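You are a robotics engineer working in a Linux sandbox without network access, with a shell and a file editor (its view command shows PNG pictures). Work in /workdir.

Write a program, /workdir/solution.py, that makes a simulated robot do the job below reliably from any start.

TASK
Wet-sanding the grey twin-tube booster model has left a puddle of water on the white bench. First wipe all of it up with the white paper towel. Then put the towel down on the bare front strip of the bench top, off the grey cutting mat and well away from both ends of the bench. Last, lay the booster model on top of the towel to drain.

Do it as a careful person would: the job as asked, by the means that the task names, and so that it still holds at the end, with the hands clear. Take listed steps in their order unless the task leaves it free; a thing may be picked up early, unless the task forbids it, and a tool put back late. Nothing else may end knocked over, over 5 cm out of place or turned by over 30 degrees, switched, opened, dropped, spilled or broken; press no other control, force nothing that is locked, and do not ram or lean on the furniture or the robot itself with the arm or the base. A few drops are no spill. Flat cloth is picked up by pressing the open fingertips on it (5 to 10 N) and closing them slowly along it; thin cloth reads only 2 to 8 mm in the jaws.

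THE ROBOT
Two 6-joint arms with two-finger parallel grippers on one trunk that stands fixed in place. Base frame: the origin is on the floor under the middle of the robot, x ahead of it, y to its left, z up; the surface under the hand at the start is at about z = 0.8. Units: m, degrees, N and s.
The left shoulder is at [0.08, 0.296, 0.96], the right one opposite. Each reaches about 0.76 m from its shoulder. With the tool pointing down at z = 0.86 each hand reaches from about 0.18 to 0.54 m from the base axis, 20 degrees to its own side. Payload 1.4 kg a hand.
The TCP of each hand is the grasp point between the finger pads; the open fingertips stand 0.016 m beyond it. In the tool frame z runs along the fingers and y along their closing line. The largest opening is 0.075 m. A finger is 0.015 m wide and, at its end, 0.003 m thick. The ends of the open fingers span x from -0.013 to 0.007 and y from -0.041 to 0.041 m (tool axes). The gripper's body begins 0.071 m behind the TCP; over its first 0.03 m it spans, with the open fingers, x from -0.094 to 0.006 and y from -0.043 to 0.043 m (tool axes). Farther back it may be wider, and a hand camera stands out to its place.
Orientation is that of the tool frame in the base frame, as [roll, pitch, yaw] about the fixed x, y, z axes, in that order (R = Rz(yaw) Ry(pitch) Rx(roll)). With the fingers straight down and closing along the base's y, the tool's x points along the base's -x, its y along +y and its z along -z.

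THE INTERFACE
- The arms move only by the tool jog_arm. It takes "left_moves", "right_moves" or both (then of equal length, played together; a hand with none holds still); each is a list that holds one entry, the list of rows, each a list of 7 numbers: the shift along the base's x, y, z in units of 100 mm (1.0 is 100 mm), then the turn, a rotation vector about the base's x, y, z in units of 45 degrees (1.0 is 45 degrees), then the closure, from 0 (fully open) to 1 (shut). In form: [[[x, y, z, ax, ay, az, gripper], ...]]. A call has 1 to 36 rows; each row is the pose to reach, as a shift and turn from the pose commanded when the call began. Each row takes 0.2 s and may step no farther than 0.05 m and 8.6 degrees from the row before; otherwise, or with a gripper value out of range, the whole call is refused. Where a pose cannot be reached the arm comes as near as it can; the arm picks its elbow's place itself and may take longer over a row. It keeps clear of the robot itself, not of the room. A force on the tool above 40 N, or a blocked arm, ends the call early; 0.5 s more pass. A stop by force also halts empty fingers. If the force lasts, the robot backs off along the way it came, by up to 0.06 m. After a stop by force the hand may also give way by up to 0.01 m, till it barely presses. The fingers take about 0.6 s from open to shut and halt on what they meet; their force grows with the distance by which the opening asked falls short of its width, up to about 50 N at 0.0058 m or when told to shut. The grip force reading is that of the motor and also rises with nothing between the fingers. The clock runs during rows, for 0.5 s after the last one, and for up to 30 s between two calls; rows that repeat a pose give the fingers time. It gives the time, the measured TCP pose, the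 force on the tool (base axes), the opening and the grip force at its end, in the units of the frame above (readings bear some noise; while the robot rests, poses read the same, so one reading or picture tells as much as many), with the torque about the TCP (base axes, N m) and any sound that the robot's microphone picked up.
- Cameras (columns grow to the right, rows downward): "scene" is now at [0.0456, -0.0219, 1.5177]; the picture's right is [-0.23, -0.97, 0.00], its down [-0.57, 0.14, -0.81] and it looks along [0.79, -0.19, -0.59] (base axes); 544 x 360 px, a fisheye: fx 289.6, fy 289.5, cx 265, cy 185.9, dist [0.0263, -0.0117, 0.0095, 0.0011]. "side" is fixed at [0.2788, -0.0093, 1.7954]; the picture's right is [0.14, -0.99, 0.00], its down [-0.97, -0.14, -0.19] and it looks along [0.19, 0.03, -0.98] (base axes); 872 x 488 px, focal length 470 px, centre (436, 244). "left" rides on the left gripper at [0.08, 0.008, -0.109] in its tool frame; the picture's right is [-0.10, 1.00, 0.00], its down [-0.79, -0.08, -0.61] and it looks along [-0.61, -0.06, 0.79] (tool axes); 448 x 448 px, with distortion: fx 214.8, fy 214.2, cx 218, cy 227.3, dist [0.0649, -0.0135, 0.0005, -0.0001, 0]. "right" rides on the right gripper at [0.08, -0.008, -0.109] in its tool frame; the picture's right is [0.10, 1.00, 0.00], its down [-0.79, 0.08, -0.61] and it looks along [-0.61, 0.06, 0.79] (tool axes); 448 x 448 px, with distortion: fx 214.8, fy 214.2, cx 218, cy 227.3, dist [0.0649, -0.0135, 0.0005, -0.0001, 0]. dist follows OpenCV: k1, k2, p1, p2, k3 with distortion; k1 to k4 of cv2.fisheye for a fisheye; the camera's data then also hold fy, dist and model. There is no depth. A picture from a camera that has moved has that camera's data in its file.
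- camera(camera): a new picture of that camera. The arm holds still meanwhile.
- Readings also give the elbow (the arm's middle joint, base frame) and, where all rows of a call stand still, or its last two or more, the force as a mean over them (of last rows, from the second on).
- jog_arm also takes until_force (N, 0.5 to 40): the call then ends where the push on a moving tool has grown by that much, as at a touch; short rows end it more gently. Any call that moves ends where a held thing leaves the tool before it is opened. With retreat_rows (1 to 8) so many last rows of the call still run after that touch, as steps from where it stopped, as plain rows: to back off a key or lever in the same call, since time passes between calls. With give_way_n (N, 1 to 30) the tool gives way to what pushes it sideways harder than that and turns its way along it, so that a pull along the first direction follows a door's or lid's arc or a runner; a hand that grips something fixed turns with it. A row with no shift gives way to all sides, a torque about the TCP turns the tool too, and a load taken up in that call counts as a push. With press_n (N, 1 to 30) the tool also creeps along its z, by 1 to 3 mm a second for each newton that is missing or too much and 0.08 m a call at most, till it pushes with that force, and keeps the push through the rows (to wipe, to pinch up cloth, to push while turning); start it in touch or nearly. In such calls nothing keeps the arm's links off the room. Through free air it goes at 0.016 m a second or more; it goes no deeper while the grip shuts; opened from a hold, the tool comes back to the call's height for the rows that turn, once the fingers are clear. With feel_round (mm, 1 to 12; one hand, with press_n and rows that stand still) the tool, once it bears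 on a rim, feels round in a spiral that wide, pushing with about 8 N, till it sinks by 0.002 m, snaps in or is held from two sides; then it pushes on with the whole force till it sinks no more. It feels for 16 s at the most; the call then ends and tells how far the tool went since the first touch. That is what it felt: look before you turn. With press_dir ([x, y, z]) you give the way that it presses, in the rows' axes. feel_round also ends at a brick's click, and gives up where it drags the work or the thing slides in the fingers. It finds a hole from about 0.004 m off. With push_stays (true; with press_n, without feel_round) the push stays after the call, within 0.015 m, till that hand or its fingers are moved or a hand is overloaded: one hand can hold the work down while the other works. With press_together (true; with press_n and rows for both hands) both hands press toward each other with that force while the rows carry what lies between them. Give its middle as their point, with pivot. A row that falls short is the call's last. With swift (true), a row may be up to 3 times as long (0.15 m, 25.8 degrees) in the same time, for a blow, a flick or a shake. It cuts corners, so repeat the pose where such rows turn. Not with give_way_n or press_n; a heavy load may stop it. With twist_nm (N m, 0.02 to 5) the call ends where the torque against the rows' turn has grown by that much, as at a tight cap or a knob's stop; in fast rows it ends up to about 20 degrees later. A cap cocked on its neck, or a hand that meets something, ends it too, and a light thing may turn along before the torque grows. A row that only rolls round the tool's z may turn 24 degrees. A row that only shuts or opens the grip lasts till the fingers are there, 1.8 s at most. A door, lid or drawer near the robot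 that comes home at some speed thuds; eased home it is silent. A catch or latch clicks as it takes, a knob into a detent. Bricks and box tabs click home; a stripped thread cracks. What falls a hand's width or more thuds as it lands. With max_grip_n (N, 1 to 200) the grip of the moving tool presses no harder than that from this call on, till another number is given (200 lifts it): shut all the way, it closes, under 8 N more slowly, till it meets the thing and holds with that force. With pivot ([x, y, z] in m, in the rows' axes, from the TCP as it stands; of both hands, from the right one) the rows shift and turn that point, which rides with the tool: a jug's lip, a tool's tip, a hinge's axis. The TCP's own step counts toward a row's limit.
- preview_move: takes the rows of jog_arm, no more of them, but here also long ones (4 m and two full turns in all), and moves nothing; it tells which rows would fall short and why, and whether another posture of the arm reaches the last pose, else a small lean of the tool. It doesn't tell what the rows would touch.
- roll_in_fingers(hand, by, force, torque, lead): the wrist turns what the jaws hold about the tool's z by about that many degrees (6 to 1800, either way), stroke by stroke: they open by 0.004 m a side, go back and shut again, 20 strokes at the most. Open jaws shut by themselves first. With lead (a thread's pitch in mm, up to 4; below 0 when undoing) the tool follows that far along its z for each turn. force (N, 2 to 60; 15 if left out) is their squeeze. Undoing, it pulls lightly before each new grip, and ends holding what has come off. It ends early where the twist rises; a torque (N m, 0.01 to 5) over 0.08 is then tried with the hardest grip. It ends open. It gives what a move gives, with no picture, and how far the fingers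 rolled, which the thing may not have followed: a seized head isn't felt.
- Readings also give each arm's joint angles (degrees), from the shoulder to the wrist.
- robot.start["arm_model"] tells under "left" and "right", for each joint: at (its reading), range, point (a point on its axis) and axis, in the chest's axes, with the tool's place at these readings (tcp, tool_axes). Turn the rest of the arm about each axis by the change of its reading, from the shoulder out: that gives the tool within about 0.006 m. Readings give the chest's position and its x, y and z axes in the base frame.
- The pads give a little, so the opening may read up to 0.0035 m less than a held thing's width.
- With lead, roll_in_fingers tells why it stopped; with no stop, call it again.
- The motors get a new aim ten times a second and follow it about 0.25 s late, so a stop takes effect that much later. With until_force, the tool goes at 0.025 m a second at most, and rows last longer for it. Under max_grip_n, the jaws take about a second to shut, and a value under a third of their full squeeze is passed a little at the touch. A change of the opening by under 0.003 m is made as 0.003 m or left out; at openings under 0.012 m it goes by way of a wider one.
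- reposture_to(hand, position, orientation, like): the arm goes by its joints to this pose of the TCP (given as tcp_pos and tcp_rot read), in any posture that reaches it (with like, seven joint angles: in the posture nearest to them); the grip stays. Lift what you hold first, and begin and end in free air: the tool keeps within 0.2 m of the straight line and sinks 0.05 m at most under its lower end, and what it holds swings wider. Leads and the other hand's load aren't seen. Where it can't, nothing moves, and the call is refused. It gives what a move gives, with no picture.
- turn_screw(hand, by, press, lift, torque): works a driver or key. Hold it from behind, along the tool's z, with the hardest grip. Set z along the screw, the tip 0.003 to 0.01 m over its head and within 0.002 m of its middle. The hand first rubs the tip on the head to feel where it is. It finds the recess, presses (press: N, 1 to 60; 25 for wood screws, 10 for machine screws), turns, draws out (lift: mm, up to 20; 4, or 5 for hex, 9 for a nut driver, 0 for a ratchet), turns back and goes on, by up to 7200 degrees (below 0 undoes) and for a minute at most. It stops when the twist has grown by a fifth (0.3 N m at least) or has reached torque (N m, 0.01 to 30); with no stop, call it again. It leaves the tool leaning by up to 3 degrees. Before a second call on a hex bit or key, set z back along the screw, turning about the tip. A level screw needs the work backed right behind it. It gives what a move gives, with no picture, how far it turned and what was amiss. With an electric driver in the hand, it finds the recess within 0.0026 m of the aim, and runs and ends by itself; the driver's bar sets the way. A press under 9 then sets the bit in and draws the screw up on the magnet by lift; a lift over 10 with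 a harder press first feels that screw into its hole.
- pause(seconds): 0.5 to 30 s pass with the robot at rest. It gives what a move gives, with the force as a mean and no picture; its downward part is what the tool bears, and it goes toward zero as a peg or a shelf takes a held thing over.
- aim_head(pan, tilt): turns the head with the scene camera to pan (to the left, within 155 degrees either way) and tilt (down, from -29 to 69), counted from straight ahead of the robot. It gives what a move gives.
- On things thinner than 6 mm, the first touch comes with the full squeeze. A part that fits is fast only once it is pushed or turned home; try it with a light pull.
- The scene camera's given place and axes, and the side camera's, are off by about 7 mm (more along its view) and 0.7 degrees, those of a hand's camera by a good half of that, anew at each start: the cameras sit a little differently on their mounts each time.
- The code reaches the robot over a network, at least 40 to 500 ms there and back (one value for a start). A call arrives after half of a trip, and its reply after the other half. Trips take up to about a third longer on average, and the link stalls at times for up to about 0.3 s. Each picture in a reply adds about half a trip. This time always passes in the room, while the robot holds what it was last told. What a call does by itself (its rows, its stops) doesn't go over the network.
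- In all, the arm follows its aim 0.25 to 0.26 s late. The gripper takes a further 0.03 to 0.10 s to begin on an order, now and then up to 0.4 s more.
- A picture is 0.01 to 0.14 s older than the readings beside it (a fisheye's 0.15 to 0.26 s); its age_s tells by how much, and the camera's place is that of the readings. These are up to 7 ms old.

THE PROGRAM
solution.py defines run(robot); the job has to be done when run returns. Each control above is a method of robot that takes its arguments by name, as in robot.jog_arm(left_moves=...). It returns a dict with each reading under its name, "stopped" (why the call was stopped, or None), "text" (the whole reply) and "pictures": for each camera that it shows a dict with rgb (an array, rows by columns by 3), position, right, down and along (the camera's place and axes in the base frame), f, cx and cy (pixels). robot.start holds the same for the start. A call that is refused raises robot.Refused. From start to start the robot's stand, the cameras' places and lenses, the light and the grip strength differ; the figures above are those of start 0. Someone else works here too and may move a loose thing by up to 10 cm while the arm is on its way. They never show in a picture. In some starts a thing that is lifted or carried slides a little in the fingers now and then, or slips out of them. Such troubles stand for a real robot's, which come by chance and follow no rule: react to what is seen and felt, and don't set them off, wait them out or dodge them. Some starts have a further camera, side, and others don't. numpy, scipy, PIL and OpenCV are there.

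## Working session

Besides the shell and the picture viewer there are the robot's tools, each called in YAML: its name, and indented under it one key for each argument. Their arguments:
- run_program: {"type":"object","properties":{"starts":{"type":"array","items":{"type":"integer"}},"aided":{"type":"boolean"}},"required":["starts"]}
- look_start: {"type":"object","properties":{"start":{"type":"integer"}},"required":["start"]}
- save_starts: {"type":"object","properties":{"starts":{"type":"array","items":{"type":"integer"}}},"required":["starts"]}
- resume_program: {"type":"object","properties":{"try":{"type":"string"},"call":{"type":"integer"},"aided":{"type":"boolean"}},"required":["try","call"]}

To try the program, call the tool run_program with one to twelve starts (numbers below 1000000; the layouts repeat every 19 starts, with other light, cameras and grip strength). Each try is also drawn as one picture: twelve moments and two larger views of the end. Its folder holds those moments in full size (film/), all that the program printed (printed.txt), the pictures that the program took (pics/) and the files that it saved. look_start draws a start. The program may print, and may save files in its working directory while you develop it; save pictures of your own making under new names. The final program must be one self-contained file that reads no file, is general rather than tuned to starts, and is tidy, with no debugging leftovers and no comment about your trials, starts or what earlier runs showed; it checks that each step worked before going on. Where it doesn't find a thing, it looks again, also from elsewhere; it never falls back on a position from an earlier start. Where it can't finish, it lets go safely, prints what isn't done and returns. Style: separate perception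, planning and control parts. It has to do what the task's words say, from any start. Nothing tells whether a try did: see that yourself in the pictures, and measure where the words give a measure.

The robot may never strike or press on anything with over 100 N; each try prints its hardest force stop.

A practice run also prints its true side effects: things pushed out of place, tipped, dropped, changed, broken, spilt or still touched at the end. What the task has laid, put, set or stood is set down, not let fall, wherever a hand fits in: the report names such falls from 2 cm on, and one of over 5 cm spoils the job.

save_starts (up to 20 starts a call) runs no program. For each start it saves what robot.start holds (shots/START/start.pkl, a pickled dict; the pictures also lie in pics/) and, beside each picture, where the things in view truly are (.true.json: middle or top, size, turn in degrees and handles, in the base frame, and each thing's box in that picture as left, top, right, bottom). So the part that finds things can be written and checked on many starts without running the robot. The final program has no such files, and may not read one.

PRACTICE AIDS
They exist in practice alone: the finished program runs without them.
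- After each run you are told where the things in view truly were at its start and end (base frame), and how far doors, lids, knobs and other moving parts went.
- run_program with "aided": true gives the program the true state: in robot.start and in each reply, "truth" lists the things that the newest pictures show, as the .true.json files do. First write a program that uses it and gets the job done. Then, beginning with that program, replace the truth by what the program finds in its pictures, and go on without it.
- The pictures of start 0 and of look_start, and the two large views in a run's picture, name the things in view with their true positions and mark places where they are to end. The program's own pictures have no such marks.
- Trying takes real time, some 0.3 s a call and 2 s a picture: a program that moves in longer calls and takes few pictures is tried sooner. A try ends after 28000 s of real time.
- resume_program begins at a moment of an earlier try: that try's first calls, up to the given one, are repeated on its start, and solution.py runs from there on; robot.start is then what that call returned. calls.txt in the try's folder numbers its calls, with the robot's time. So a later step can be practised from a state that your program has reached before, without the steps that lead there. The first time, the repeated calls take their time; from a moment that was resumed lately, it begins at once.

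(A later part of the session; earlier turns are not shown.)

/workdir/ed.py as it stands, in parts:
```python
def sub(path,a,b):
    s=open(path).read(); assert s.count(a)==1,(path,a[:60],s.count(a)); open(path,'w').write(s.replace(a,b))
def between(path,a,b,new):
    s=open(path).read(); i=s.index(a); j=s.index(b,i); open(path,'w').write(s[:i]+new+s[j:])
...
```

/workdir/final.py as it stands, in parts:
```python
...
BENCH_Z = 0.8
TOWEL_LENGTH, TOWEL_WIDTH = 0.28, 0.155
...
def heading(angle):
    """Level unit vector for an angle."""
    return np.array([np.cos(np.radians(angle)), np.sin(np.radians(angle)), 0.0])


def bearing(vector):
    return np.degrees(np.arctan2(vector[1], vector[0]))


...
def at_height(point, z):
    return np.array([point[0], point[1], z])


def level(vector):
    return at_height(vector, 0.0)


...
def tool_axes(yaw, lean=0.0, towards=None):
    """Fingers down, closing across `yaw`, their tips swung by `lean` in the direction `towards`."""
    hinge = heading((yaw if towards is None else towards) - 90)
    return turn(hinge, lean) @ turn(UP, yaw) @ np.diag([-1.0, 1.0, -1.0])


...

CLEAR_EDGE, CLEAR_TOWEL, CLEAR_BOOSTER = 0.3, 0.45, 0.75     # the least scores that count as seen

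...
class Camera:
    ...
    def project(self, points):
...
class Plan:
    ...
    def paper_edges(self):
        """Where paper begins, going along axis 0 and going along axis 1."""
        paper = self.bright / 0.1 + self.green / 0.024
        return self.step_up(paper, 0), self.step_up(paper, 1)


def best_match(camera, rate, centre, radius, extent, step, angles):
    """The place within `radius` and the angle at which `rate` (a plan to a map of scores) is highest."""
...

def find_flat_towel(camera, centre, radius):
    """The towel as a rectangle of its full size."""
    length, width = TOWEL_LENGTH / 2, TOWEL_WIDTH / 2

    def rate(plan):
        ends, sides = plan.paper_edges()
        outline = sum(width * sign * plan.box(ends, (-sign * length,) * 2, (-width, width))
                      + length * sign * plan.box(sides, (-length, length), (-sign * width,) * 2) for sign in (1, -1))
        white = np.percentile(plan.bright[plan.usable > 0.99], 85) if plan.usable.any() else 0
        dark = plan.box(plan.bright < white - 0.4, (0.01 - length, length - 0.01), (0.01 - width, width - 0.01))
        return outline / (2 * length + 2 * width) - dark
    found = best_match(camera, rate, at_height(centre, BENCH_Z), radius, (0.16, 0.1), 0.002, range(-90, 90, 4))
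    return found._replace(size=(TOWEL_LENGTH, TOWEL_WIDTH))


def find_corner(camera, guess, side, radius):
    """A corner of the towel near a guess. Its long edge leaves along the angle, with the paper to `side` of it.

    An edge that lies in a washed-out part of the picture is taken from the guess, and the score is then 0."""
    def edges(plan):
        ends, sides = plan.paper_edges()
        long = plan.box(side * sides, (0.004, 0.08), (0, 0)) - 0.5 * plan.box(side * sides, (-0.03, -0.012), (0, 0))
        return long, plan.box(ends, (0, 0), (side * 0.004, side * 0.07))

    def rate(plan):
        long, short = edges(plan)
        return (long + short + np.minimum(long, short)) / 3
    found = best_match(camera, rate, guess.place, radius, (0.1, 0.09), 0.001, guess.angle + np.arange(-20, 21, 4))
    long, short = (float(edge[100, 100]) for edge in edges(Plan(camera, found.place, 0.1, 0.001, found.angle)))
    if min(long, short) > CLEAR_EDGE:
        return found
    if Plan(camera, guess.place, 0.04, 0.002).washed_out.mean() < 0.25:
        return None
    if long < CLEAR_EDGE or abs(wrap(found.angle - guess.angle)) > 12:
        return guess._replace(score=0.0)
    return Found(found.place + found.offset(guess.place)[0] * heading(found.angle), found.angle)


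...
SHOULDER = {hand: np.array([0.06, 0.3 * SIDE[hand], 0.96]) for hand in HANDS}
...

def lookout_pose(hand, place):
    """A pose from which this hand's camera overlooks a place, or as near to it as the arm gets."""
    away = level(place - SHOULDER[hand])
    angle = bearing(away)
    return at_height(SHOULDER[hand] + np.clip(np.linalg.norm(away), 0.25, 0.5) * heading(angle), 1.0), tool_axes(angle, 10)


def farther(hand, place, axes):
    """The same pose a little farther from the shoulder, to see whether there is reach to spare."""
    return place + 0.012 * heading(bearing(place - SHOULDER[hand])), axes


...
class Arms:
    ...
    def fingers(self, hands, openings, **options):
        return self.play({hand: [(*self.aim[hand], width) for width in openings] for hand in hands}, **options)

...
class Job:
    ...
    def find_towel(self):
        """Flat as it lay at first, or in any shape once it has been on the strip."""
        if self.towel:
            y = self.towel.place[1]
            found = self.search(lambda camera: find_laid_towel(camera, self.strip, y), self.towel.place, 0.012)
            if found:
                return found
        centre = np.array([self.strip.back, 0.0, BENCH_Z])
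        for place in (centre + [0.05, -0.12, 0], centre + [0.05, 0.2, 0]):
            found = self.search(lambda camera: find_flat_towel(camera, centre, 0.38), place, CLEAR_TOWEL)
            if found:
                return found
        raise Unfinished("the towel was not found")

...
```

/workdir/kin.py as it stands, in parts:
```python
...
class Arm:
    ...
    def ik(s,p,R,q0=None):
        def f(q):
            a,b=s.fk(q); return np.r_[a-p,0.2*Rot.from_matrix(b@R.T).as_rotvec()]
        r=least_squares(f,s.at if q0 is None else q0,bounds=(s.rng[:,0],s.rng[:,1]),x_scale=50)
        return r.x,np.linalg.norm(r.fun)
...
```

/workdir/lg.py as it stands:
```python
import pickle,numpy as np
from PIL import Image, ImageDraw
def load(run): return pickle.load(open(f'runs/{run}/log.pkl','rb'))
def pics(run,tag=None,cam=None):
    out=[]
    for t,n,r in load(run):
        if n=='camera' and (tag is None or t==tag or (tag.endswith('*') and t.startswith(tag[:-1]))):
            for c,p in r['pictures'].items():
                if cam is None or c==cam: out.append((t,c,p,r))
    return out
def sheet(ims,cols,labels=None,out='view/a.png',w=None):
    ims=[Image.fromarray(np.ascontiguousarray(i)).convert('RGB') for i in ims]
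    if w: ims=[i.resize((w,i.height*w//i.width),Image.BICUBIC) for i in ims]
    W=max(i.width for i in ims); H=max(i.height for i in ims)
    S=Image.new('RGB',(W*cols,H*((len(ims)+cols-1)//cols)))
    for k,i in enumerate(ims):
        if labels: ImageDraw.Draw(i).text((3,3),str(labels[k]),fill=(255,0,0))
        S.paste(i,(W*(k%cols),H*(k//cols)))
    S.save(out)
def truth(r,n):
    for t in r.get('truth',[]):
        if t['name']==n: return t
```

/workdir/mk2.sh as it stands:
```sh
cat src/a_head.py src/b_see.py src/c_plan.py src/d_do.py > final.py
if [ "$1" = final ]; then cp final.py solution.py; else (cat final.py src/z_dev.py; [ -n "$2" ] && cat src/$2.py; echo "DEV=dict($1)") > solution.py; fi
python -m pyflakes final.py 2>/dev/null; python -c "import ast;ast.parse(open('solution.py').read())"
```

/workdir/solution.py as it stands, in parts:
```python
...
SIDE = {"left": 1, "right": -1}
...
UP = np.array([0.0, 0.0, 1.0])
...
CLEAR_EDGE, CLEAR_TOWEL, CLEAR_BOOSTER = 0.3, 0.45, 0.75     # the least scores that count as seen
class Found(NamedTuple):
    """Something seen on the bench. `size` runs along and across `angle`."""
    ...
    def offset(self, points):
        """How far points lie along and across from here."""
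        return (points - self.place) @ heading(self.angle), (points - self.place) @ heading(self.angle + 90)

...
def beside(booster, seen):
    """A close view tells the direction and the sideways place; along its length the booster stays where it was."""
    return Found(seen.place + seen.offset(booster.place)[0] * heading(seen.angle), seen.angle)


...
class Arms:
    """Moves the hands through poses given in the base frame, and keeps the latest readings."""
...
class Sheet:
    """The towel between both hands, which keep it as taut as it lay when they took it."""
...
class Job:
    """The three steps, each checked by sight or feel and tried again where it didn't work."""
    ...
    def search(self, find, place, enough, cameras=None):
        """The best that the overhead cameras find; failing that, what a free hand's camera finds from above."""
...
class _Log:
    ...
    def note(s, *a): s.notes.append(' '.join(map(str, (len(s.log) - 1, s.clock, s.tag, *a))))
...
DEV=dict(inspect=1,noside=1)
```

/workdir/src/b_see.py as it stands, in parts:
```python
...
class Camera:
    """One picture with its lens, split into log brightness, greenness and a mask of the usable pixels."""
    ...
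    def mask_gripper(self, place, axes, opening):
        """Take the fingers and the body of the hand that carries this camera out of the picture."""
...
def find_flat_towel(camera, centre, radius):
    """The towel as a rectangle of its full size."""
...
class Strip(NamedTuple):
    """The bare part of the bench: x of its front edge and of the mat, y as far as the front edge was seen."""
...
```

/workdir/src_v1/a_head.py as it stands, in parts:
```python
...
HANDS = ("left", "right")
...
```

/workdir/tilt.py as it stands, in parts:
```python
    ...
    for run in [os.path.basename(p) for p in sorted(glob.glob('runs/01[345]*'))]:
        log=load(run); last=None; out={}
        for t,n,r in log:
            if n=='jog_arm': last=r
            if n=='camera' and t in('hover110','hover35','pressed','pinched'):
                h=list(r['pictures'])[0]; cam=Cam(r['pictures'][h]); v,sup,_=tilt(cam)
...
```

View /workdir/view/a.png

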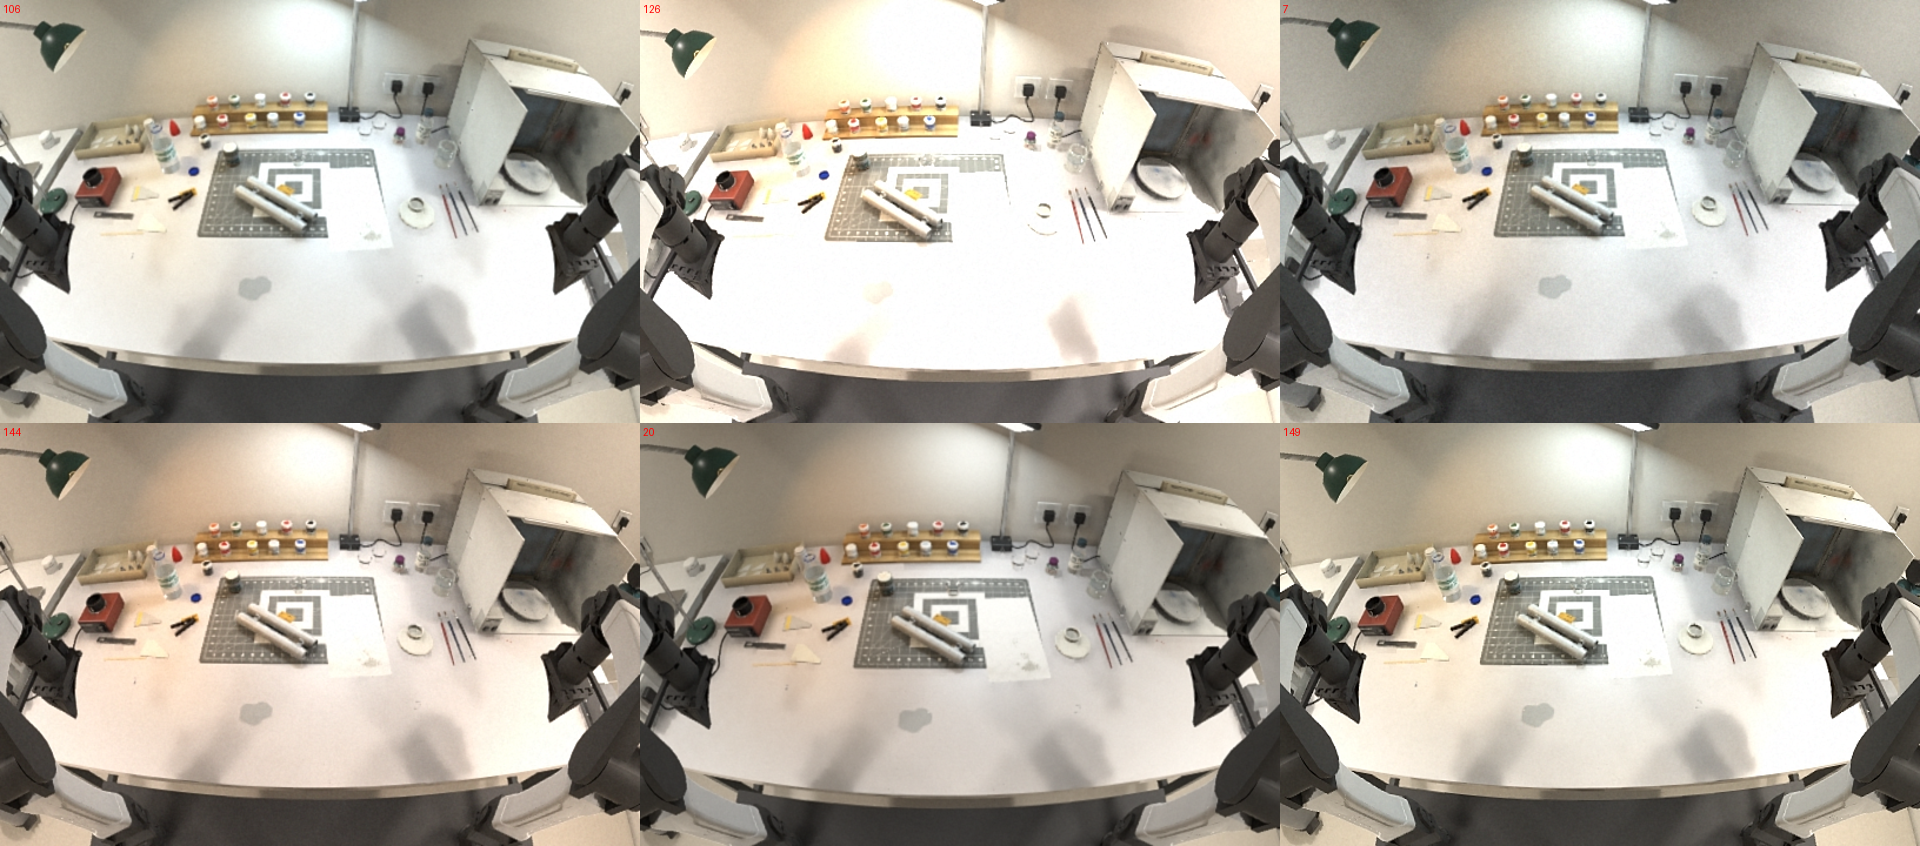

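```bash
cd /workdir && cat ev4.py | head -40; cat ed.py; ls runs | grep -E '^0(3[6-9]|4)'; python - <<'E'
import json,glob
print(open(sorted(glob.glob('shots/100/pics/*scene.true.json')+glob.glob('shots/100/*scene.true.json'))[0]).read()[:600])
E
```

```text
import glob,re,sys
from lg import *
exec(open('src/a_head.py').read()+open('src/b_see.py').read()+open('src/c_plan.py').read())
for d in sorted(glob.glob('runs/03[67]*')+glob.glob('runs/040*')):
    run=d[5:]; L=load(run)
    S=pics(run,None,'scene'); strip=find_strip(Camera(S[0][2]))
    o=[]
    for c in('scene','side'):
        P=[p for p in pics(run,'move_booster',c)]
        c0,c1=Camera(P[0][2]),Camera(P[-1][2])
        t0=find_laid_towel(c0,strip,0.08); b=find_booster(c1,t0.place,0.05); b0=find_booster(c0,np.array([.6,.09,0]),0.1)
        f=lambda t:'-' if not t else '%s/%d/%.2f'%(((t.place-t0.place)[:2]*1000).round().astype(int),t.angle-t0.angle,t.score)
        sh=lambda dx,dy:t0._replace(place=t0.place+[dx,dy,0]); fb=lambda dx,dy:b._replace(place=t0.place+[dx,dy,0])
        o+=[c,f(find_moved_towel(c1,strip,t0,b)),f(find_moved_towel(c1,strip,sh(.012,.012),b)),f(find_moved_towel(c0,strip,t0,b0)),f(find_moved_towel(c0,strip,sh(.012,.012),b0)),'moved:',f(find_moved_towel(c0,strip,sh(.03,0),fb(.03,0))),f(find_moved_towel(c0,strip,sh(0,.08),fb(0,.08)))]
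    print(run[-2:],*o)
def sub(path,a,b):
    s=open(path).read(); assert s.count(a)==1,(path,a[:60],s.count(a)); open(path,'w').write(s.replace(a,b))
def between(path,a,b,new):
    s=open(path).read(); i=s.index(a); j=s.index(b,i); open(path,'w').write(s[:i]+new+s[j:])
A,B,C,D,Z='src/a_head.py','src/b_see.py','src/c_plan.py','src/d_do.py','src/z_dev.py'
036_start34
037_start35
037_start36
037_start37
037_start38
037_start39
037_start40
038_start37
039_start35
039_start41
039_start42
039_start43
040_start42
041_start35
041_start44
041_start45
041_start46
042_start42
043_start106
043_start126
043_start144
043_start149
043_start20
043_start7
{"time_s": 0.0, "things": [{"name": "paper towel", "centre": [0.61, -0.11, 0.802], "corners": [[0.754, -0.179, 0.803], [0.745, -0.024, 0.802], [0.466, -0.041, 0.803], [0.475, -0.196, 0.803]], "top_z": 0.804, "own_corners": [[0.475, -0.196, 0.803], [0.754, -0.179, 0.803], [0.745, -0.024, 0.802], [0.466, -0.041, 0.803]], "lies_open": 1.0, "box": [239, 114, 261, 134]}, {"name": "bench front", "top": [0.345, 0.0, 0.8], "size": [1.2, 0.26], "yaw": -90.0}, {"name": "twin booster model", "centre": [0.603, 0.096, 0.818], "size": [0.222, 0.075, 0.033], "yaw": -126.0, "tilt": 0, "foot_top_z": [0.802, 0.
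```

```bash
cd /workdir && cat > ev6.py <<'E'
"""true and best false score of the flat towel, in the head / side / lookout pictures of all runs, and the saved starts"""
import glob,re,sys,json,os
from lg import *
from multiprocessing import Pool
exec(open('src/a_head.py').read()+open('src/b_see.py').read()+open('src/c_plan.py').read())
def ty(s):
    t=json.load(open(glob.glob(f'shots/{s%19}/pics/*scene.true.json')[0]))['things']
    return [x for x in t if x['name']=='bench front'][0]['top'][1]-0.11
items=[]
for d in sorted(glob.glob('runs/*/log.pkl')):
    run=d.split('/')[1]; s=int(run.split('start')[1])
    if int(run[:3])<36: continue
    for t,c,p,r in pics(run,'take_first_corner'):
        items.append((run,c,s,p,r))
seen=set(); it=[]
for x in items:
    k=(x[2],x[1],x[3]['rgb'].sum() if x[1] in HANDS or x[0][:3]=='043' else 0)
    if k not in seen: seen.add(k); it.append(x)
def one(x):
    run,c,s,p,r=x; cam=Camera(p)
    if c in HANDS:
        cam.mask_gripper(np.array(r[c+'_tcp_pos']),Rotation.from_euler('xyz',r[c+'_tcp_rot'],degrees=True).as_matrix(),r[c+'_opening'])
    strip=Strip(0.215,0.506,-0.8,0.8)
    true=find_flat_towel(cam,strip,np.array([0.61,ty(s),0]),0.04) if NEW else find_flat_towel(cam,np.array([0.61,ty(s),0]),0.04)
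    best=find_flat_towel(cam,strip,np.array([0.506,0,0]),0.38) if NEW else find_flat_towel(cam,np.array([0.506,0,0]),0.38)
    ok=np.linalg.norm(best.place-true.place)<0.03
    return '%s %-5s true %.2f (%+.0f,%+.0f,a%d) %s'%(run,c,true.score,*((true.place[:2]-[0.61,ty(s)])*1000),true.angle,'' if ok else 'FALSE %.2f %s a%d'%(best.score,best.place[:2].round(2),best.angle))
NEW='strip' in find_flat_towel.__code__.co_varnames[:4]
if __name__=='__main__':
    with Pool(2) as P:
        for l in P.map(one,it): print(l)
E
time python ev6.py
```

```text
multiprocessing.pool.RemoteTraceback: 
"""
Traceback (most recent call last):
  File "/workdir/ev6.py", line 22, in one
    cam.mask_gripper(np.array(r[c+'_tcp_pos']),Rotation.from_euler('xyz',r[c+'_tcp_rot'],degrees=True).as_matrix(),r[c+'_opening'])
                              ~^^^^^^^^^^^^^^
KeyError: 'left_tcp_pos'
"""

The above exception was the direct cause of the following exception:

Traceback (most recent call last):
  File "/workdir/ev6.py", line 31, in <module>
    for l in P.map(one,it): print(l)
             ~~~~~^^^^^^^^
KeyError: 'left_tcp_pos'

real	0m8.760s
user	0m15.646s
sys	0m0.553s
```

```bash
cd /workdir && python - <<'E'
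from ed import *
sub('lg.py',"""    for t,n,r in load(run):
        if n=='camera'""","""    last=None
    for t,n,r in load(run):
        if isinstance(r,dict) and 'left_tcp_pos' in r: last=r
        if n=='camera'""")
sub('lg.py',"out.append((t,c,p,r))","out.append((t,c,p,last))")
E
time python ev6.py
```

```text
036_start34 scene true 0.68 (-3,+16,a3) 
036_start34 side  true 0.89 (+2,+2,a4) 
037_start35 scene true 0.76 (+2,-2,a5) 
037_start35 side  true 0.85 (+6,-6,a4) 
037_start36 scene true 0.79 (-0,+10,a4) 
037_start36 side  true 0.88 (+6,+8,a4) 
037_start37 scene true 0.71 (-14,+3,a4) 
037_start37 side  true 0.89 (-2,-0,a4) 
037_start38 scene true 0.74 (-7,+7,a4) 
037_start38 side  true 0.87 (-6,-4,a3) 
037_start39 scene true 0.78 (+4,+10,a4) 
037_start39 side  true 0.87 (+8,+2,a4) 
037_start40 scene true 0.80 (+10,+5,a4) 
037_start40 side  true 0.89 (+0,-6,a4) 
039_start41 scene true 0.80 (+10,-2,a4) 
039_start41 side  true 0.88 (+10,+6,a3) 
039_start42 scene true 0.73 (+2,-4,a4) 
039_start42 side  true 0.85 (-8,+6,a4) 
039_start43 scene true 0.81 (+0,-2,a4) 
039_start43 side  true 0.87 (+0,-6,a3) 
041_start44 scene true 0.65 (-0,+6,a4) 
041_start44 side  true 0.89 (-0,+8,a4) 
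041_start45 scene true 0.74 (+10,-10,a3) 
041_start45 side  true 0.87 (+6,-4,a3) 
041_start46 scene true 0.75 (+6,+2,a4) 
041_start46 side  true 0.87 (+2,-4,a4) 
043_start106 scene true 0.44 (+20,+1,a3) FALSE 0.42 [0.28 0.04] a-90
043_start106 right true 0.09 (-46,-3,a6) FALSE 0.20 [ 0.64 -0.28] a-1
043_start106 left  true -0.09 (-33,+22,a39) FALSE 0.19 [ 0.42 -0.04] a86
043_start106 scene true 0.45 (+20,+1,a3) FALSE 0.40 [0.28 0.03] a-90
043_start106 left  true 0.18 (-27,+23,a1) FALSE 0.20 [ 0.64 -0.11] a-84
043_start106 right true 0.65 (+8,+6,a3) 
043_start126 scene true 0.34 (+4,-5,a-3) FALSE 0.38 [ 0.27 -0.09] a-90
043_start126 right true 0.43 (+11,+28,a11) 
043_start144 scene true 0.82 (-2,+2,a4) 
043_start149 scene true 0.54 (+0,+0,a4) 
043_start20 scene true 0.80 (-14,+5,a4) 
043_start7 scene true 0.54 (+17,+10,a5) FALSE 0.43 [ 0.29 -0.05] a-89
043_start7 right true 0.35 (-1,+8,a6) 
043_start7 left  true -0.22 (-41,-26,a-8) FALSE 0.21 [0.43 0.03] a-90
043_start7 scene true 0.56 (+17,+10,a4) 
real	0m12.070s
user	0m21.091s
sys	0m0.362s
```

```bash
cd /workdir && python - <<'E'
from lg import *
ims=[];lab=[]
for s in (106,126,7):
    for t,c,p,r in pics(f'043_start{s}','take_first_corner'):
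        if c!='scene': ims.append(p['rgb']); lab.append((s,c,r[c+'_tcp_pos']))
sheet(ims,4,lab)
E
```

```text
(no output)
```

View /workdir/view/a.png

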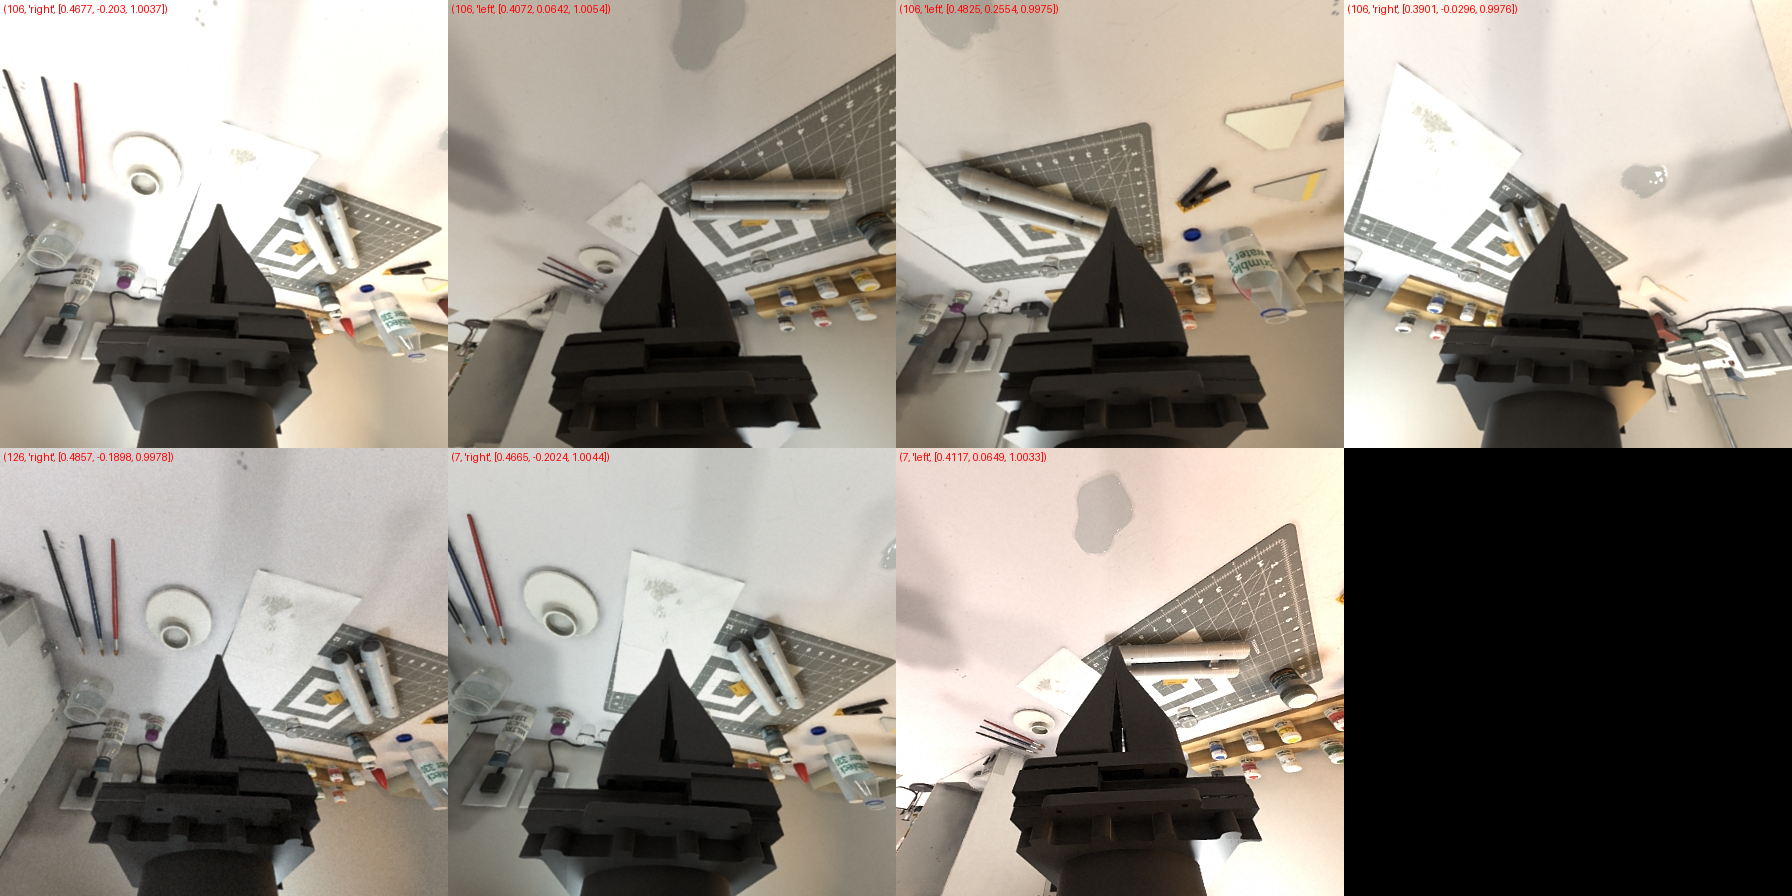

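```bash
cd /workdir && python - <<'E'
from ed import *
between(B,'def find_flat_towel','def find_corner','''def find_flat_towel(camera, strip, centre, radius):
    """The towel as a rectangle of its full size. Against a washed-out bench, two edges that meet are all there is."""
    length, width = TOWEL_LENGTH / 2, TOWEL_WIDTH / 2

    def rate(plan):
        ends, sides = plan.paper_edges()
        on_bench, seen = plan.points[..., 0] > strip.front + 0.03, plan.usable > 0.99
        long = [sign * plan.box(sides * on_bench, (-length, length), (-sign * width,) * 2) for sign in (1, -1)]
        short = [sign * plan.box(ends * on_bench, (-sign * length,) * 2, (-width, width)) for sign in (1, -1)]
        outline = (length * sum(long) + width * sum(short)) / (2 * length + 2 * width)
        white = np.percentile(plan.bright[seen], 85) if seen.any() else 0
        dark = plan.box(seen & (plan.bright < white - 0.4), (0.01 - length, length - 0.01), (0.01 - width, width - 0.01))
        return 0.6 * outline + 0.4 * np.minimum(np.maximum(*long), np.maximum(*short)) - dark
    found = best_match(camera, rate, at_height(centre, BENCH_Z), radius, (0.16, 0.1), 0.002, range(-90, 90, 3))
    return found._replace(size=(TOWEL_LENGTH, TOWEL_WIDTH))


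''')
sub(D,"find_flat_towel(camera, centre, 0.38)","find_flat_towel(camera, self.strip, centre, 0.38)")
sub('ev6.py',"def one(x):","""if len(sys.argv)>1:
    import pickle
    it=[('shot%s'%s,'scene',s,pickle.load(open(f'shots/{s}/start.pkl','rb'))['pictures']['scene'],None) for s in sorted(map(int,os.listdir('shots')))]
def one(x):""")
sub('ev6.py',"    ok=np.linalg.norm","""    c2=Camera(p); c2.usable=cam.usable.copy()
    box=np.array([[x,y,0.8] for x in(0.45,0.77) for y in (ty(s)-0.1,ty(s)+0.1)]); cv2.fillConvexPoly(c2.usable,cv2.convexHull(c2.project(box).astype(np.int32)),0)
    f=find_flat_towel(c2,strip,np.array([0.506,0,0]),0.38)
    ok=np.linalg.norm""")
sub('ev6.py',"best.angle))","best.angle))+'   other %.2f %s'%(f.score,f.place[:2].round(2))")
E
time python ev6.py | grep -v side; python ev6.py shots | sort -k4 | head -30
```

```text
036_start34 scene true 0.69 (-3,+16,a3)    other 0.39 [0.6  0.34]
037_start35 scene true 0.78 (+4,-2,a4)    other 0.37 [0.59 0.37]
037_start36 scene true 0.79 (+1,+10,a3)    other 0.22 [ 0.88 -0.  ]
037_start37 scene true 0.73 (-14,+3,a4)    other 0.42 [0.58 0.37]
037_start38 scene true 0.76 (-6,+8,a4)    other 0.32 [ 0.88 -0.06]
037_start39 scene true 0.78 (+5,+10,a3)    other 0.40 [0.6  0.33]
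037_start40 scene true 0.81 (+10,+7,a4)    other 0.43 [0.6  0.37]
039_start41 scene true 0.80 (+12,-1,a3)    other 0.34 [0.71 0.01]
039_start42 scene true 0.76 (+2,-6,a4)    other 0.30 [ 0.88 -0.07]
039_start43 scene true 0.81 (+0,-4,a4)    other 0.24 [ 0.88 -0.02]
041_start44 scene true 0.71 (+2,+6,a3)    other 0.30 [ 0.87 -0.08]
041_start45 scene true 0.79 (+9,-10,a3)    other 0.48 [0.61 0.32]
041_start46 scene true 0.77 (+8,+0,a4)    other 0.27 [ 0.89 -0.01]
043_start106 scene true 0.52 (+22,+10,a-1)    other 0.32 [ 0.72 -0.03]
043_start106 right true 0.14 (+10,+1,a4) FALSE 0.35 [0.6  0.36] a-1   other 0.35 [0.6  0.36]
043_start106 left  true 0.25 (-4,+2,a0) FALSE 0.32 [ 0.54 -0.2 ] a-90   other 0.26 [ 0.51 -0.26]
043_start106 scene true 0.52 (+22,+10,a-2)    other 0.34 [ 0.72 -0.03]
043_start106 left  true 0.46 (-28,+18,a-2)    other 0.27 [ 0.79 -0.16]
043_start106 right true 0.67 (+8,+6,a3)    other 0.32 [ 0.71 -0.11]
043_start126 scene true 0.39 (+1,-12,a3)    other 0.31 [0.77 0.11]
043_start126 right true 0.57 (+11,+30,a10)    other 0.23 [ 0.82 -0.21]
043_start144 scene true 0.84 (-2,+2,a4)    other 0.41 [0.59 0.37]
043_start149 scene true 0.60 (+2,+8,a0)    other 0.42 [0.59 0.37]
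043_start20 scene true 0.80 (-12,+5,a4)    other 0.27 [ 0.86 -0.06]
043_start7 scene true 0.57 (+18,+20,a-1)    other 0.40 [0.61 0.33]
043_start7 right true 0.65 (-1,+8,a6)    other 0.35 [0.58 0.33]
043_start7 left  true 0.27 (+9,-14,a2) FALSE 0.28 [ 0.55 -0.11] a-87   other 0.30 [0.87 0.03]
043_start7 scene true 0.58 (+18,+18,a0)    other 0.37 [0.61 0.33]
shot158 scene true -0.00 (+12,+5,a-3) FALSE 0.40 [0.44 0.14] a-88   other 0.39 [0.44 0.14]
shot107 scene true -0.01 (-35,+22,a-9) FALSE 0.51 [0.43 0.11] a-89   other 0.40 [0.43 0.17]
shot105 scene true -0.04 (+26,+10,a1) FALSE 0.43 [ 0.36 -0.01] a-2   other 0.40 [ 0.36 -0.01]
shot148 scene true -0.06 (-10,+15,a-6) FALSE 0.34 [0.37 0.31] a-54   other 0.34 [0.37 0.31]
shot1 scene true -0.07 (+4,+8,a-4) FALSE 0.36 [ 0.71 -0.04] a-90   other 0.33 [0.88 0.01]
shot127 scene true -0.07 (+5,+30,a-5) FALSE 0.32 [ 0.38 -0.03] a-2   other 0.35 [ 0.38 -0.03]
shot151 scene true -0.07 (+8,+32,a-1) FALSE 0.50 [0.43 0.04] a-91   other 0.46 [0.43 0.04]
shot153 scene true -0.11 (+4,+28,a-8) FALSE 0.27 [ 0.71 -0.03] a-91   other 0.35 [ 0.71 -0.03]
shot143 scene true -0.15 (+25,+30,a-10) FALSE 0.47 [0.44 0.05] a-90   other 0.36 [ 0.72 -0.02]
shot126 scene true -0.18 (+18,+41,a8) FALSE 0.60 [0.42 0.13] a-90   other 0.53 [ 0.38 -0.34]
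shot145 scene true -0.18 (+34,-1,a83) FALSE 0.48 [ 0.47 -0.32] a43   other 0.48 [ 0.47 -0.32]
shot139 scene true -0.19 (-12,+44,a36) FALSE 0.38 [0.38 0.04] a0   other 0.36 [0.38 0.09]
shot133 scene true -0.20 (+10,-10,a-48) FALSE 0.60 [0.43 0.15] a-91   other 0.39 [0.43 0.15]
shot147 scene true -0.23 (+13,+48,a62) FALSE 0.65 [0.43 0.1 ] a-90   other 0.43 [0.43 0.1 ]
shot117 scene true -0.23 (+19,-26,a-52) FALSE 0.53 [ 0.4  -0.29] a52   other 0.52 [ 0.4  -0.29]
shot108 scene true -0.25 (+11,+17,a51) FALSE 0.25 [ 0.75 -0.03] a0   other 0.29 [ 0.75 -0.03]
shot114 scene true -0.25 (+2,-23,a-55) FALSE 0.56 [ 0.39 -0.27] a48   other 0.54 [ 0.39 -0.27]
shot135 scene true -0.25 (-28,+5,a82) FALSE 0.35 [0.77 0.08] a7   other 0.39 [0.68 0.09]
shot125 scene true -0.26 (+15,+25,a86) FALSE 0.52 [0.42 0.12] a-89   other 0.44 [0.75 0.09]
shot136 scene true -0.26 (+21,-19,a-29) FALSE 0.53 [ 0.41 -0.29] a51   other 0.52 [ 0.41 -0.29]
shot110 scene true -0.26 (-3,+32,a-85) FALSE 0.43 [0.43 0.07] a-89   other 0.38 [0.36 0.05]
shot112 scene true -0.28 (+34,-3,a82) FALSE 0.45 [0.44 0.11] a-91   other 0.34 [0.37 0.07]
shot0 scene true -0.28 (+8,+41,a15) FALSE 0.60 [0.44 0.13] a-91   other 0.38 [0.44 0.13]
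shot16 scene true -0.33 (+37,+10,a86) FALSE 0.48 [0.42 0.13] a-90   other 0.28 [0.77 0.09]
shot123 scene true -0.33 (+4,+7,a78) FALSE 0.30 [0.81 0.12] a-3   other 0.19 [0.81 0.12]
shot131 scene true -0.34 (+31,+5,a82) FALSE 0.51 [0.43 0.12] a-90   other 0.34 [0.43 0.05]
shot12 scene true -0.34 (+34,+14,a72) FALSE 0.51 [0.44 0.13] a-89   other 0.53 [ 0.44 -0.36]
shot159 scene true -0.35 (+18,+12,a66) FALSE 0.41 [ 0.38 -0.  ] a-1   other 0.38 [ 0.7  -0.02]
shot9 scene true -0.35 (+25,+29,a-83) FALSE 0.57 [0.45 0.14] a-89   other 0.51 [ 0.44 -0.33]
shot142 scene true -0.36 (+22,+19,a68) FALSE 0.37 [0.43 0.17] a-88   other 0.40 [ 0.48 -0.34]
real	0m30.208s
user	0m53.315s
sys	0m0.368s
```

```bash
cd /workdir && python - <<'E'
from ed import *
sub(B,"np.maximum(*short)) - dark","np.maximum(*short)) - 2 * dark")
sub(B,"0.3, 0.45, 0.75","0.3, 0.5, 0.75")
between(C,"def lookout_pose","def farther",'''def lookout_pose(hand, place):
    """A pose from which this hand's camera sees a place in front of its fingers."""
    away = level(place - SHOULDER[hand])
    angle, reach = bearing(away), np.clip(np.linalg.norm(away) - 0.1, 0.3, 0.5)
    return at_height(SHOULDER[hand] + reach * heading(angle), BENCH_Z + 0.2), tool_axes(angle, 25)


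''')
E
time python ev6.py | grep -v side; cat kin.py | head -60
```

```text
036_start34 scene true 0.69 (-3,+16,a3)    other 0.30 [0.6  0.34]
037_start35 scene true 0.78 (+4,-2,a4)    other 0.27 [ 0.73 -0.23]
037_start36 scene true 0.79 (+1,+10,a3)    other 0.26 [ 0.73 -0.21]
037_start37 scene true 0.73 (-14,+3,a4)    other 0.33 [0.58 0.37]
037_start38 scene true 0.76 (-6,+8,a4)    other 0.25 [ 0.88 -0.07]
037_start39 scene true 0.78 (+5,+10,a3)    other 0.31 [0.6  0.33]
037_start40 scene true 0.81 (+10,+7,a4)    other 0.35 [ 0.71 -0.11]
039_start41 scene true 0.80 (+12,-1,a3)    other 0.29 [ 0.65 -0.01]
039_start42 scene true 0.76 (+2,-6,a4)    other 0.17 [ 0.88 -0.07]
039_start43 scene true 0.81 (+0,-4,a4)    other 0.03 [ 0.88 -0.02]
041_start44 scene true 0.71 (+2,+6,a3)    other 0.19 [ 0.87 -0.08]
041_start45 scene true 0.79 (+9,-10,a3)    other 0.35 [ 0.71 -0.17]
041_start46 scene true 0.77 (+8,+0,a4)    other 0.32 [ 0.74 -0.29]
043_start106 scene true 0.52 (+22,+10,a-1)    other 0.28 [ 0.75 -0.29]
043_start106 right true 0.14 (+10,+1,a4) FALSE 0.30 [0.44 0.14] a-91   other 0.30 [0.44 0.14]
043_start106 left  true 0.25 (-4,+2,a0) FALSE 0.31 [ 0.54 -0.2 ] a-90   other 0.25 [ 0.51 -0.26]
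043_start106 scene true 0.51 (+22,+10,a-1)    other 0.25 [ 0.75 -0.23]
043_start106 left  true 0.45 (-28,+18,a-2)    other 0.21 [ 0.79 -0.16]
043_start106 right true 0.67 (+8,+6,a3)    other 0.26 [ 0.71 -0.11]
043_start126 scene true 0.39 (+1,-12,a3)    other 0.21 [ 0.75 -0.08]
043_start126 right true 0.57 (+11,+30,a10)    other 0.23 [ 0.82 -0.21]
043_start144 scene true 0.84 (-2,+2,a4)    other 0.29 [ 0.71 -0.29]
043_start149 scene true 0.60 (+2,+8,a0)    other 0.33 [0.59 0.37]
043_start20 scene true 0.80 (-12,+5,a4)    other 0.11 [ 0.86 -0.06]
043_start7 scene true 0.56 (+18,+18,a0)    other 0.31 [0.61 0.33]
043_start7 right true 0.65 (-1,+8,a6)    other 0.25 [ 0.74 -0.25]
043_start7 left  true 0.27 (+9,-14,a2) FALSE 0.29 [ 0.56 -0.29] a-89   other 0.25 [ 0.44 -0.21]
043_start7 scene true 0.58 (+18,+18,a0)    other 0.19 [ 0.72 -0.15]
import numpy as np, pickle
from scipy.spatial.transform import Rotation as Rot
from scipy.optimize import least_squares
class Arm:
    def __init__(s,m,chest):
        k=[i for i,a in enumerate(m['axis']) if np.linalg.norm(a)>.5]
        s.k=k
        s.at=np.array(m['at'])[k]; s.rng=np.array(m['range'])[k]
        s.pt=np.array(m['point'])[k]+chest; s.ax=np.array(m['axis'])[k]; s.ax/=np.linalg.norm(s.ax,axis=1)[:,None]
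        s.tcp=np.array(m['tcp'])+chest; s.R=np.array(m['tool_axes']).T
    def fk(s,q):
        R=np.eye(3);t=np.zeros(3)
        for p,a,d in zip(s.pt,s.ax,np.radians(q-s.at)):
            r=Rot.from_rotvec(a*d).as_matrix()
            t=t+R@(p-r@p); R=R@r
        return R@s.tcp+t,R@s.R
    def ik(s,p,R,q0=None):
        def f(q):
            a,b=s.fk(q); return np.r_[a-p,0.2*Rot.from_matrix(b@R.T).as_rotvec()]
        r=least_squares(f,s.at if q0 is None else q0,bounds=(s.rng[:,0],s.rng[:,1]),x_scale=50)
        return r.x,np.linalg.norm(r.fun)
def tool(yaw,lean=0,leandir=None):
    R=Rot.from_euler('z',yaw,degrees=True).as_matrix()@np.diag([-1,1,-1.])
    if leandir is None: leandir=yaw
    a=np.radians(leandir)
    return Rot.from_rotvec(np.radians(lean)*np.array([np.sin(a),-np.cos(a),0])).as_matrix()@R
d=pickle.load(open('shots/0/start.pkl','rb'))
L=Arm(d['arm_model']['left'],np.array(d['chest position']));Rr=Arm(d['arm_model']['right'],np.array(d['chest position']))
if __name__=='__main__':
    np.set_printoptions(precision=3,suppress=True,linewidth=150)
    print(tool(0,20))
    for y in [0.046,0.146]:
      for yaw in [54,-126]:
        for lean in [0,10,20,30]:
            for along in [0,15,30]:
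                R=tool(yaw,lean,-36)
                a=np.radians(54)
                R=Rot.from_rotvec(np.radians(along)*np.array([np.sin(a),-np.cos(a),0])).as_matrix()@R
                p=np.array([0.603,y,0.825])+0.021*np.array([-0.809,0.588,0])
                q,e=L.ik(p,R); print('L',y,yaw,lean,along,q,round(e,4))
    for y in [0.046,0.146]:
        for lean in [20,30,40,50]:
            p=np.array([0.603,y,0.825])-0.021*np.array([-0.809,0.588,0])
            q,e=Rr.ik(p,tool(54,lean)); print('R',y,lean,q,round(e,4))
real	0m27.037s
user	0m48.516s
sys	0m0.361s
```

```bash
cd /workdir && python - <<'E'
from ed import *
sub(B,"0.3, 0.5, 0.75","0.3, 0.45, 0.75")
from kin import *
exec(open('src/a_head.py').read()+open('src/b_see.py').read()+open('src/c_plan.py').read())
np.set_printoptions(precision=3,suppress=True,linewidth=150)
for h,arm in(('left',L),('right',Rr)):
    for pl in [(0.556,-0.12),(0.556,0.2),(0.36,0.1),(0.36,0.35),(0.36,-0.3),(0.5,0.07),(0.31,0.07)]:
        p,R=lookout_pose(h,np.array([*pl,0.8])); q,e=arm.ik(p,R); print(h,pl,p,q.round(),round(e,4))
E
```

```text
left (0.556, -0.12) [ 0.442 -0.023  1.   ] [40. 43. 41. 71. 90.  0.] 0.0
left (0.556, 0.2) [0.458 0.22  1.   ] [11. 16. 83. 56. 90.  0.] 0.0
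left (0.36, 0.1) [0.31  0.134 1.   ] [ 34.  -7. 108.  55.  90.   0.] 0.0
left (0.36, 0.35) [0.356 0.349 1.   ] [ -9.  -7. 108.  55.  90.   0.] 0.0
left (0.36, -0.3) [ 0.284 -0.147  1.   ] [63. 43. 41. 71. 90.  0.] 0.0
left (0.5, 0.07) [0.411 0.116 1.   ] [28. 14. 85. 56. 90.  0.] 0.0
left (0.31, 0.07) [0.281 0.097 1.   ] [ 43.  -7. 108.  55.  90.   0.] 0.0
right (0.556, -0.12) [ 0.462 -0.154  1.   ] [20. 21. 76. 58. 90. -0.] 0.0
right (0.556, 0.2) [0.412 0.055 1.   ] [45. 43. 41. 71. 90.  0.] 0.0
right (0.36, 0.1) [0.3  0.02 1.  ] [53. 15. 84. 56. 90.  0.] 0.0
right (0.36, 0.35) [0.27  0.154 1.   ] [65. 43. 41. 71. 90.  0.] 0.0
right (0.36, -0.3) [ 0.36 -0.3   1.  ] [ -0.  -7. 108.  55.  90.  -0.] 0.0
right (0.5, 0.07) [0.423 0.006 1.   ] [40. 34. 57. 64. 90.  0.] 0.0
right (0.31, 0.07) [ 0.254 -0.013  1.   ] [56.  3. 98. 54. 90.  0.] 0.0
```

```bash
cd /workdir && python - <<'E'
from ed import *
between(C,"def beside","def at_arrival",'''def beside(booster, seen):
    """A close view tells the direction and the sideways place well, but the place along the tubes only roughly."""
    along = np.clip(seen.offset(booster.place)[0], -0.025, 0.025)
    return Found(seen.place + along * heading(seen.angle), seen.angle)


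''')
E
cat > src/x_fault.py <<'E'

_FAULT = [None]
_run0 = _run
def _run(robot):
    key = tuple(robot.start['left_tcp_pos'])
    _FAULT[0] = DEV['faults'].get(key); print('fault', _FAULT[0]); f = _FAULT[0] or ''
    G = globals(); n = dict(sheet=0, boo=0, flat=0, tow=0)
    def lose(arms, hand):
        robot.note('FAULT', hand); arms.fingers([hand], [0.02] * 4)
        p, a = arms.aim[hand]; arms.move({hand: [(p + 0.04 * UP + [0, 0.03 * SIDE[hand], 0], a)]}, 0.1); arms.fingers([hand], [0] * 4)
    move = Sheet.move
    def m(self, points, speed):
        move(self, points, speed); n['sheet'] += 1
        if f.startswith('sheet') and n['sheet'] == int(f.split()[1]):
            for h in f.split()[2:]: lose(self.arms, h)
            raise Slipped
    Sheet.move = m
    if f.startswith('tow'):
        tp = G['tow_path']; amove = Arms.move
        def am(self, ways, speed, *a, **k):
            if speed == 0.09 and not n['tow']:
                n['tow'] = 1; amove(self, {'right': ways['right'][:int(f.split()[1])]}, speed); lose(self, 'right'); return False
            return amove(self, ways, speed, *a, **k)
        Arms.move = am
    if f.startswith('fake'):
        dx, dy, bx, by = map(float, f.split()[1:])
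        ft = Job.find_towel; cc = Job.choose_carry; search = Job.search
        def s(self, find, place, enough, cameras=None):
            x = search(self, find, place, enough, cameras)
            k, d = {CLEAR_TOWEL: ('flat', (dx, dy, 0)), CLEAR_BOOSTER: ('boo', (bx, by, 0))}.get(enough, (None, None))
            if x and k and not n[k]: n[k] = 1; x = x._replace(place=x.place + d); robot.note('FAULT', k, d)
            return x
        Job.search = s
    _run0(robot)
E
cat > mkf.py <<'E'
import pickle,sys,subprocess
F=eval(sys.argv[1]); keyed={tuple(pickle.load(open(f'shots/{s}/start.pkl','rb'))['left_tcp_pos']):v for s,v in F.items()}
subprocess.run(['sh','mk2.sh',f"inspect=1,{sys.argv[2] if len(sys.argv)>2 else ''}faults={keyed}",'x_fault']); print(list(F))
E
python mkf.py "{100:'sheet 6 left',101:'sheet 4 right',102:'tow 2',103:'sheet 6 left right',104:'fake -0.05 0.07 -0.04 -0.055',105:'fake 0.03 -0.04 -0.065 0.045'}" && tail -1 solution.py
```

```text
[100, 101, 102, 103, 104, 105]
DEV=dict(inspect=1,faults={(0.3306, 0.2164, 0.9905): 'sheet 6 left', (0.3518, 0.2494, 0.9902): 'sheet 4 right', (0.2964, 0.1517, 0.9905): 'tow 2', (0.3001, 0.1437, 1.0161): 'sheet 6 left right', (0.2936, 0.1596, 0.9903): 'fake -0.05 0.07 -0.04 -0.055', (0.2519, 0.1031, 1.0234): 'fake 0.03 -0.04 -0.065 0.045'})
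```

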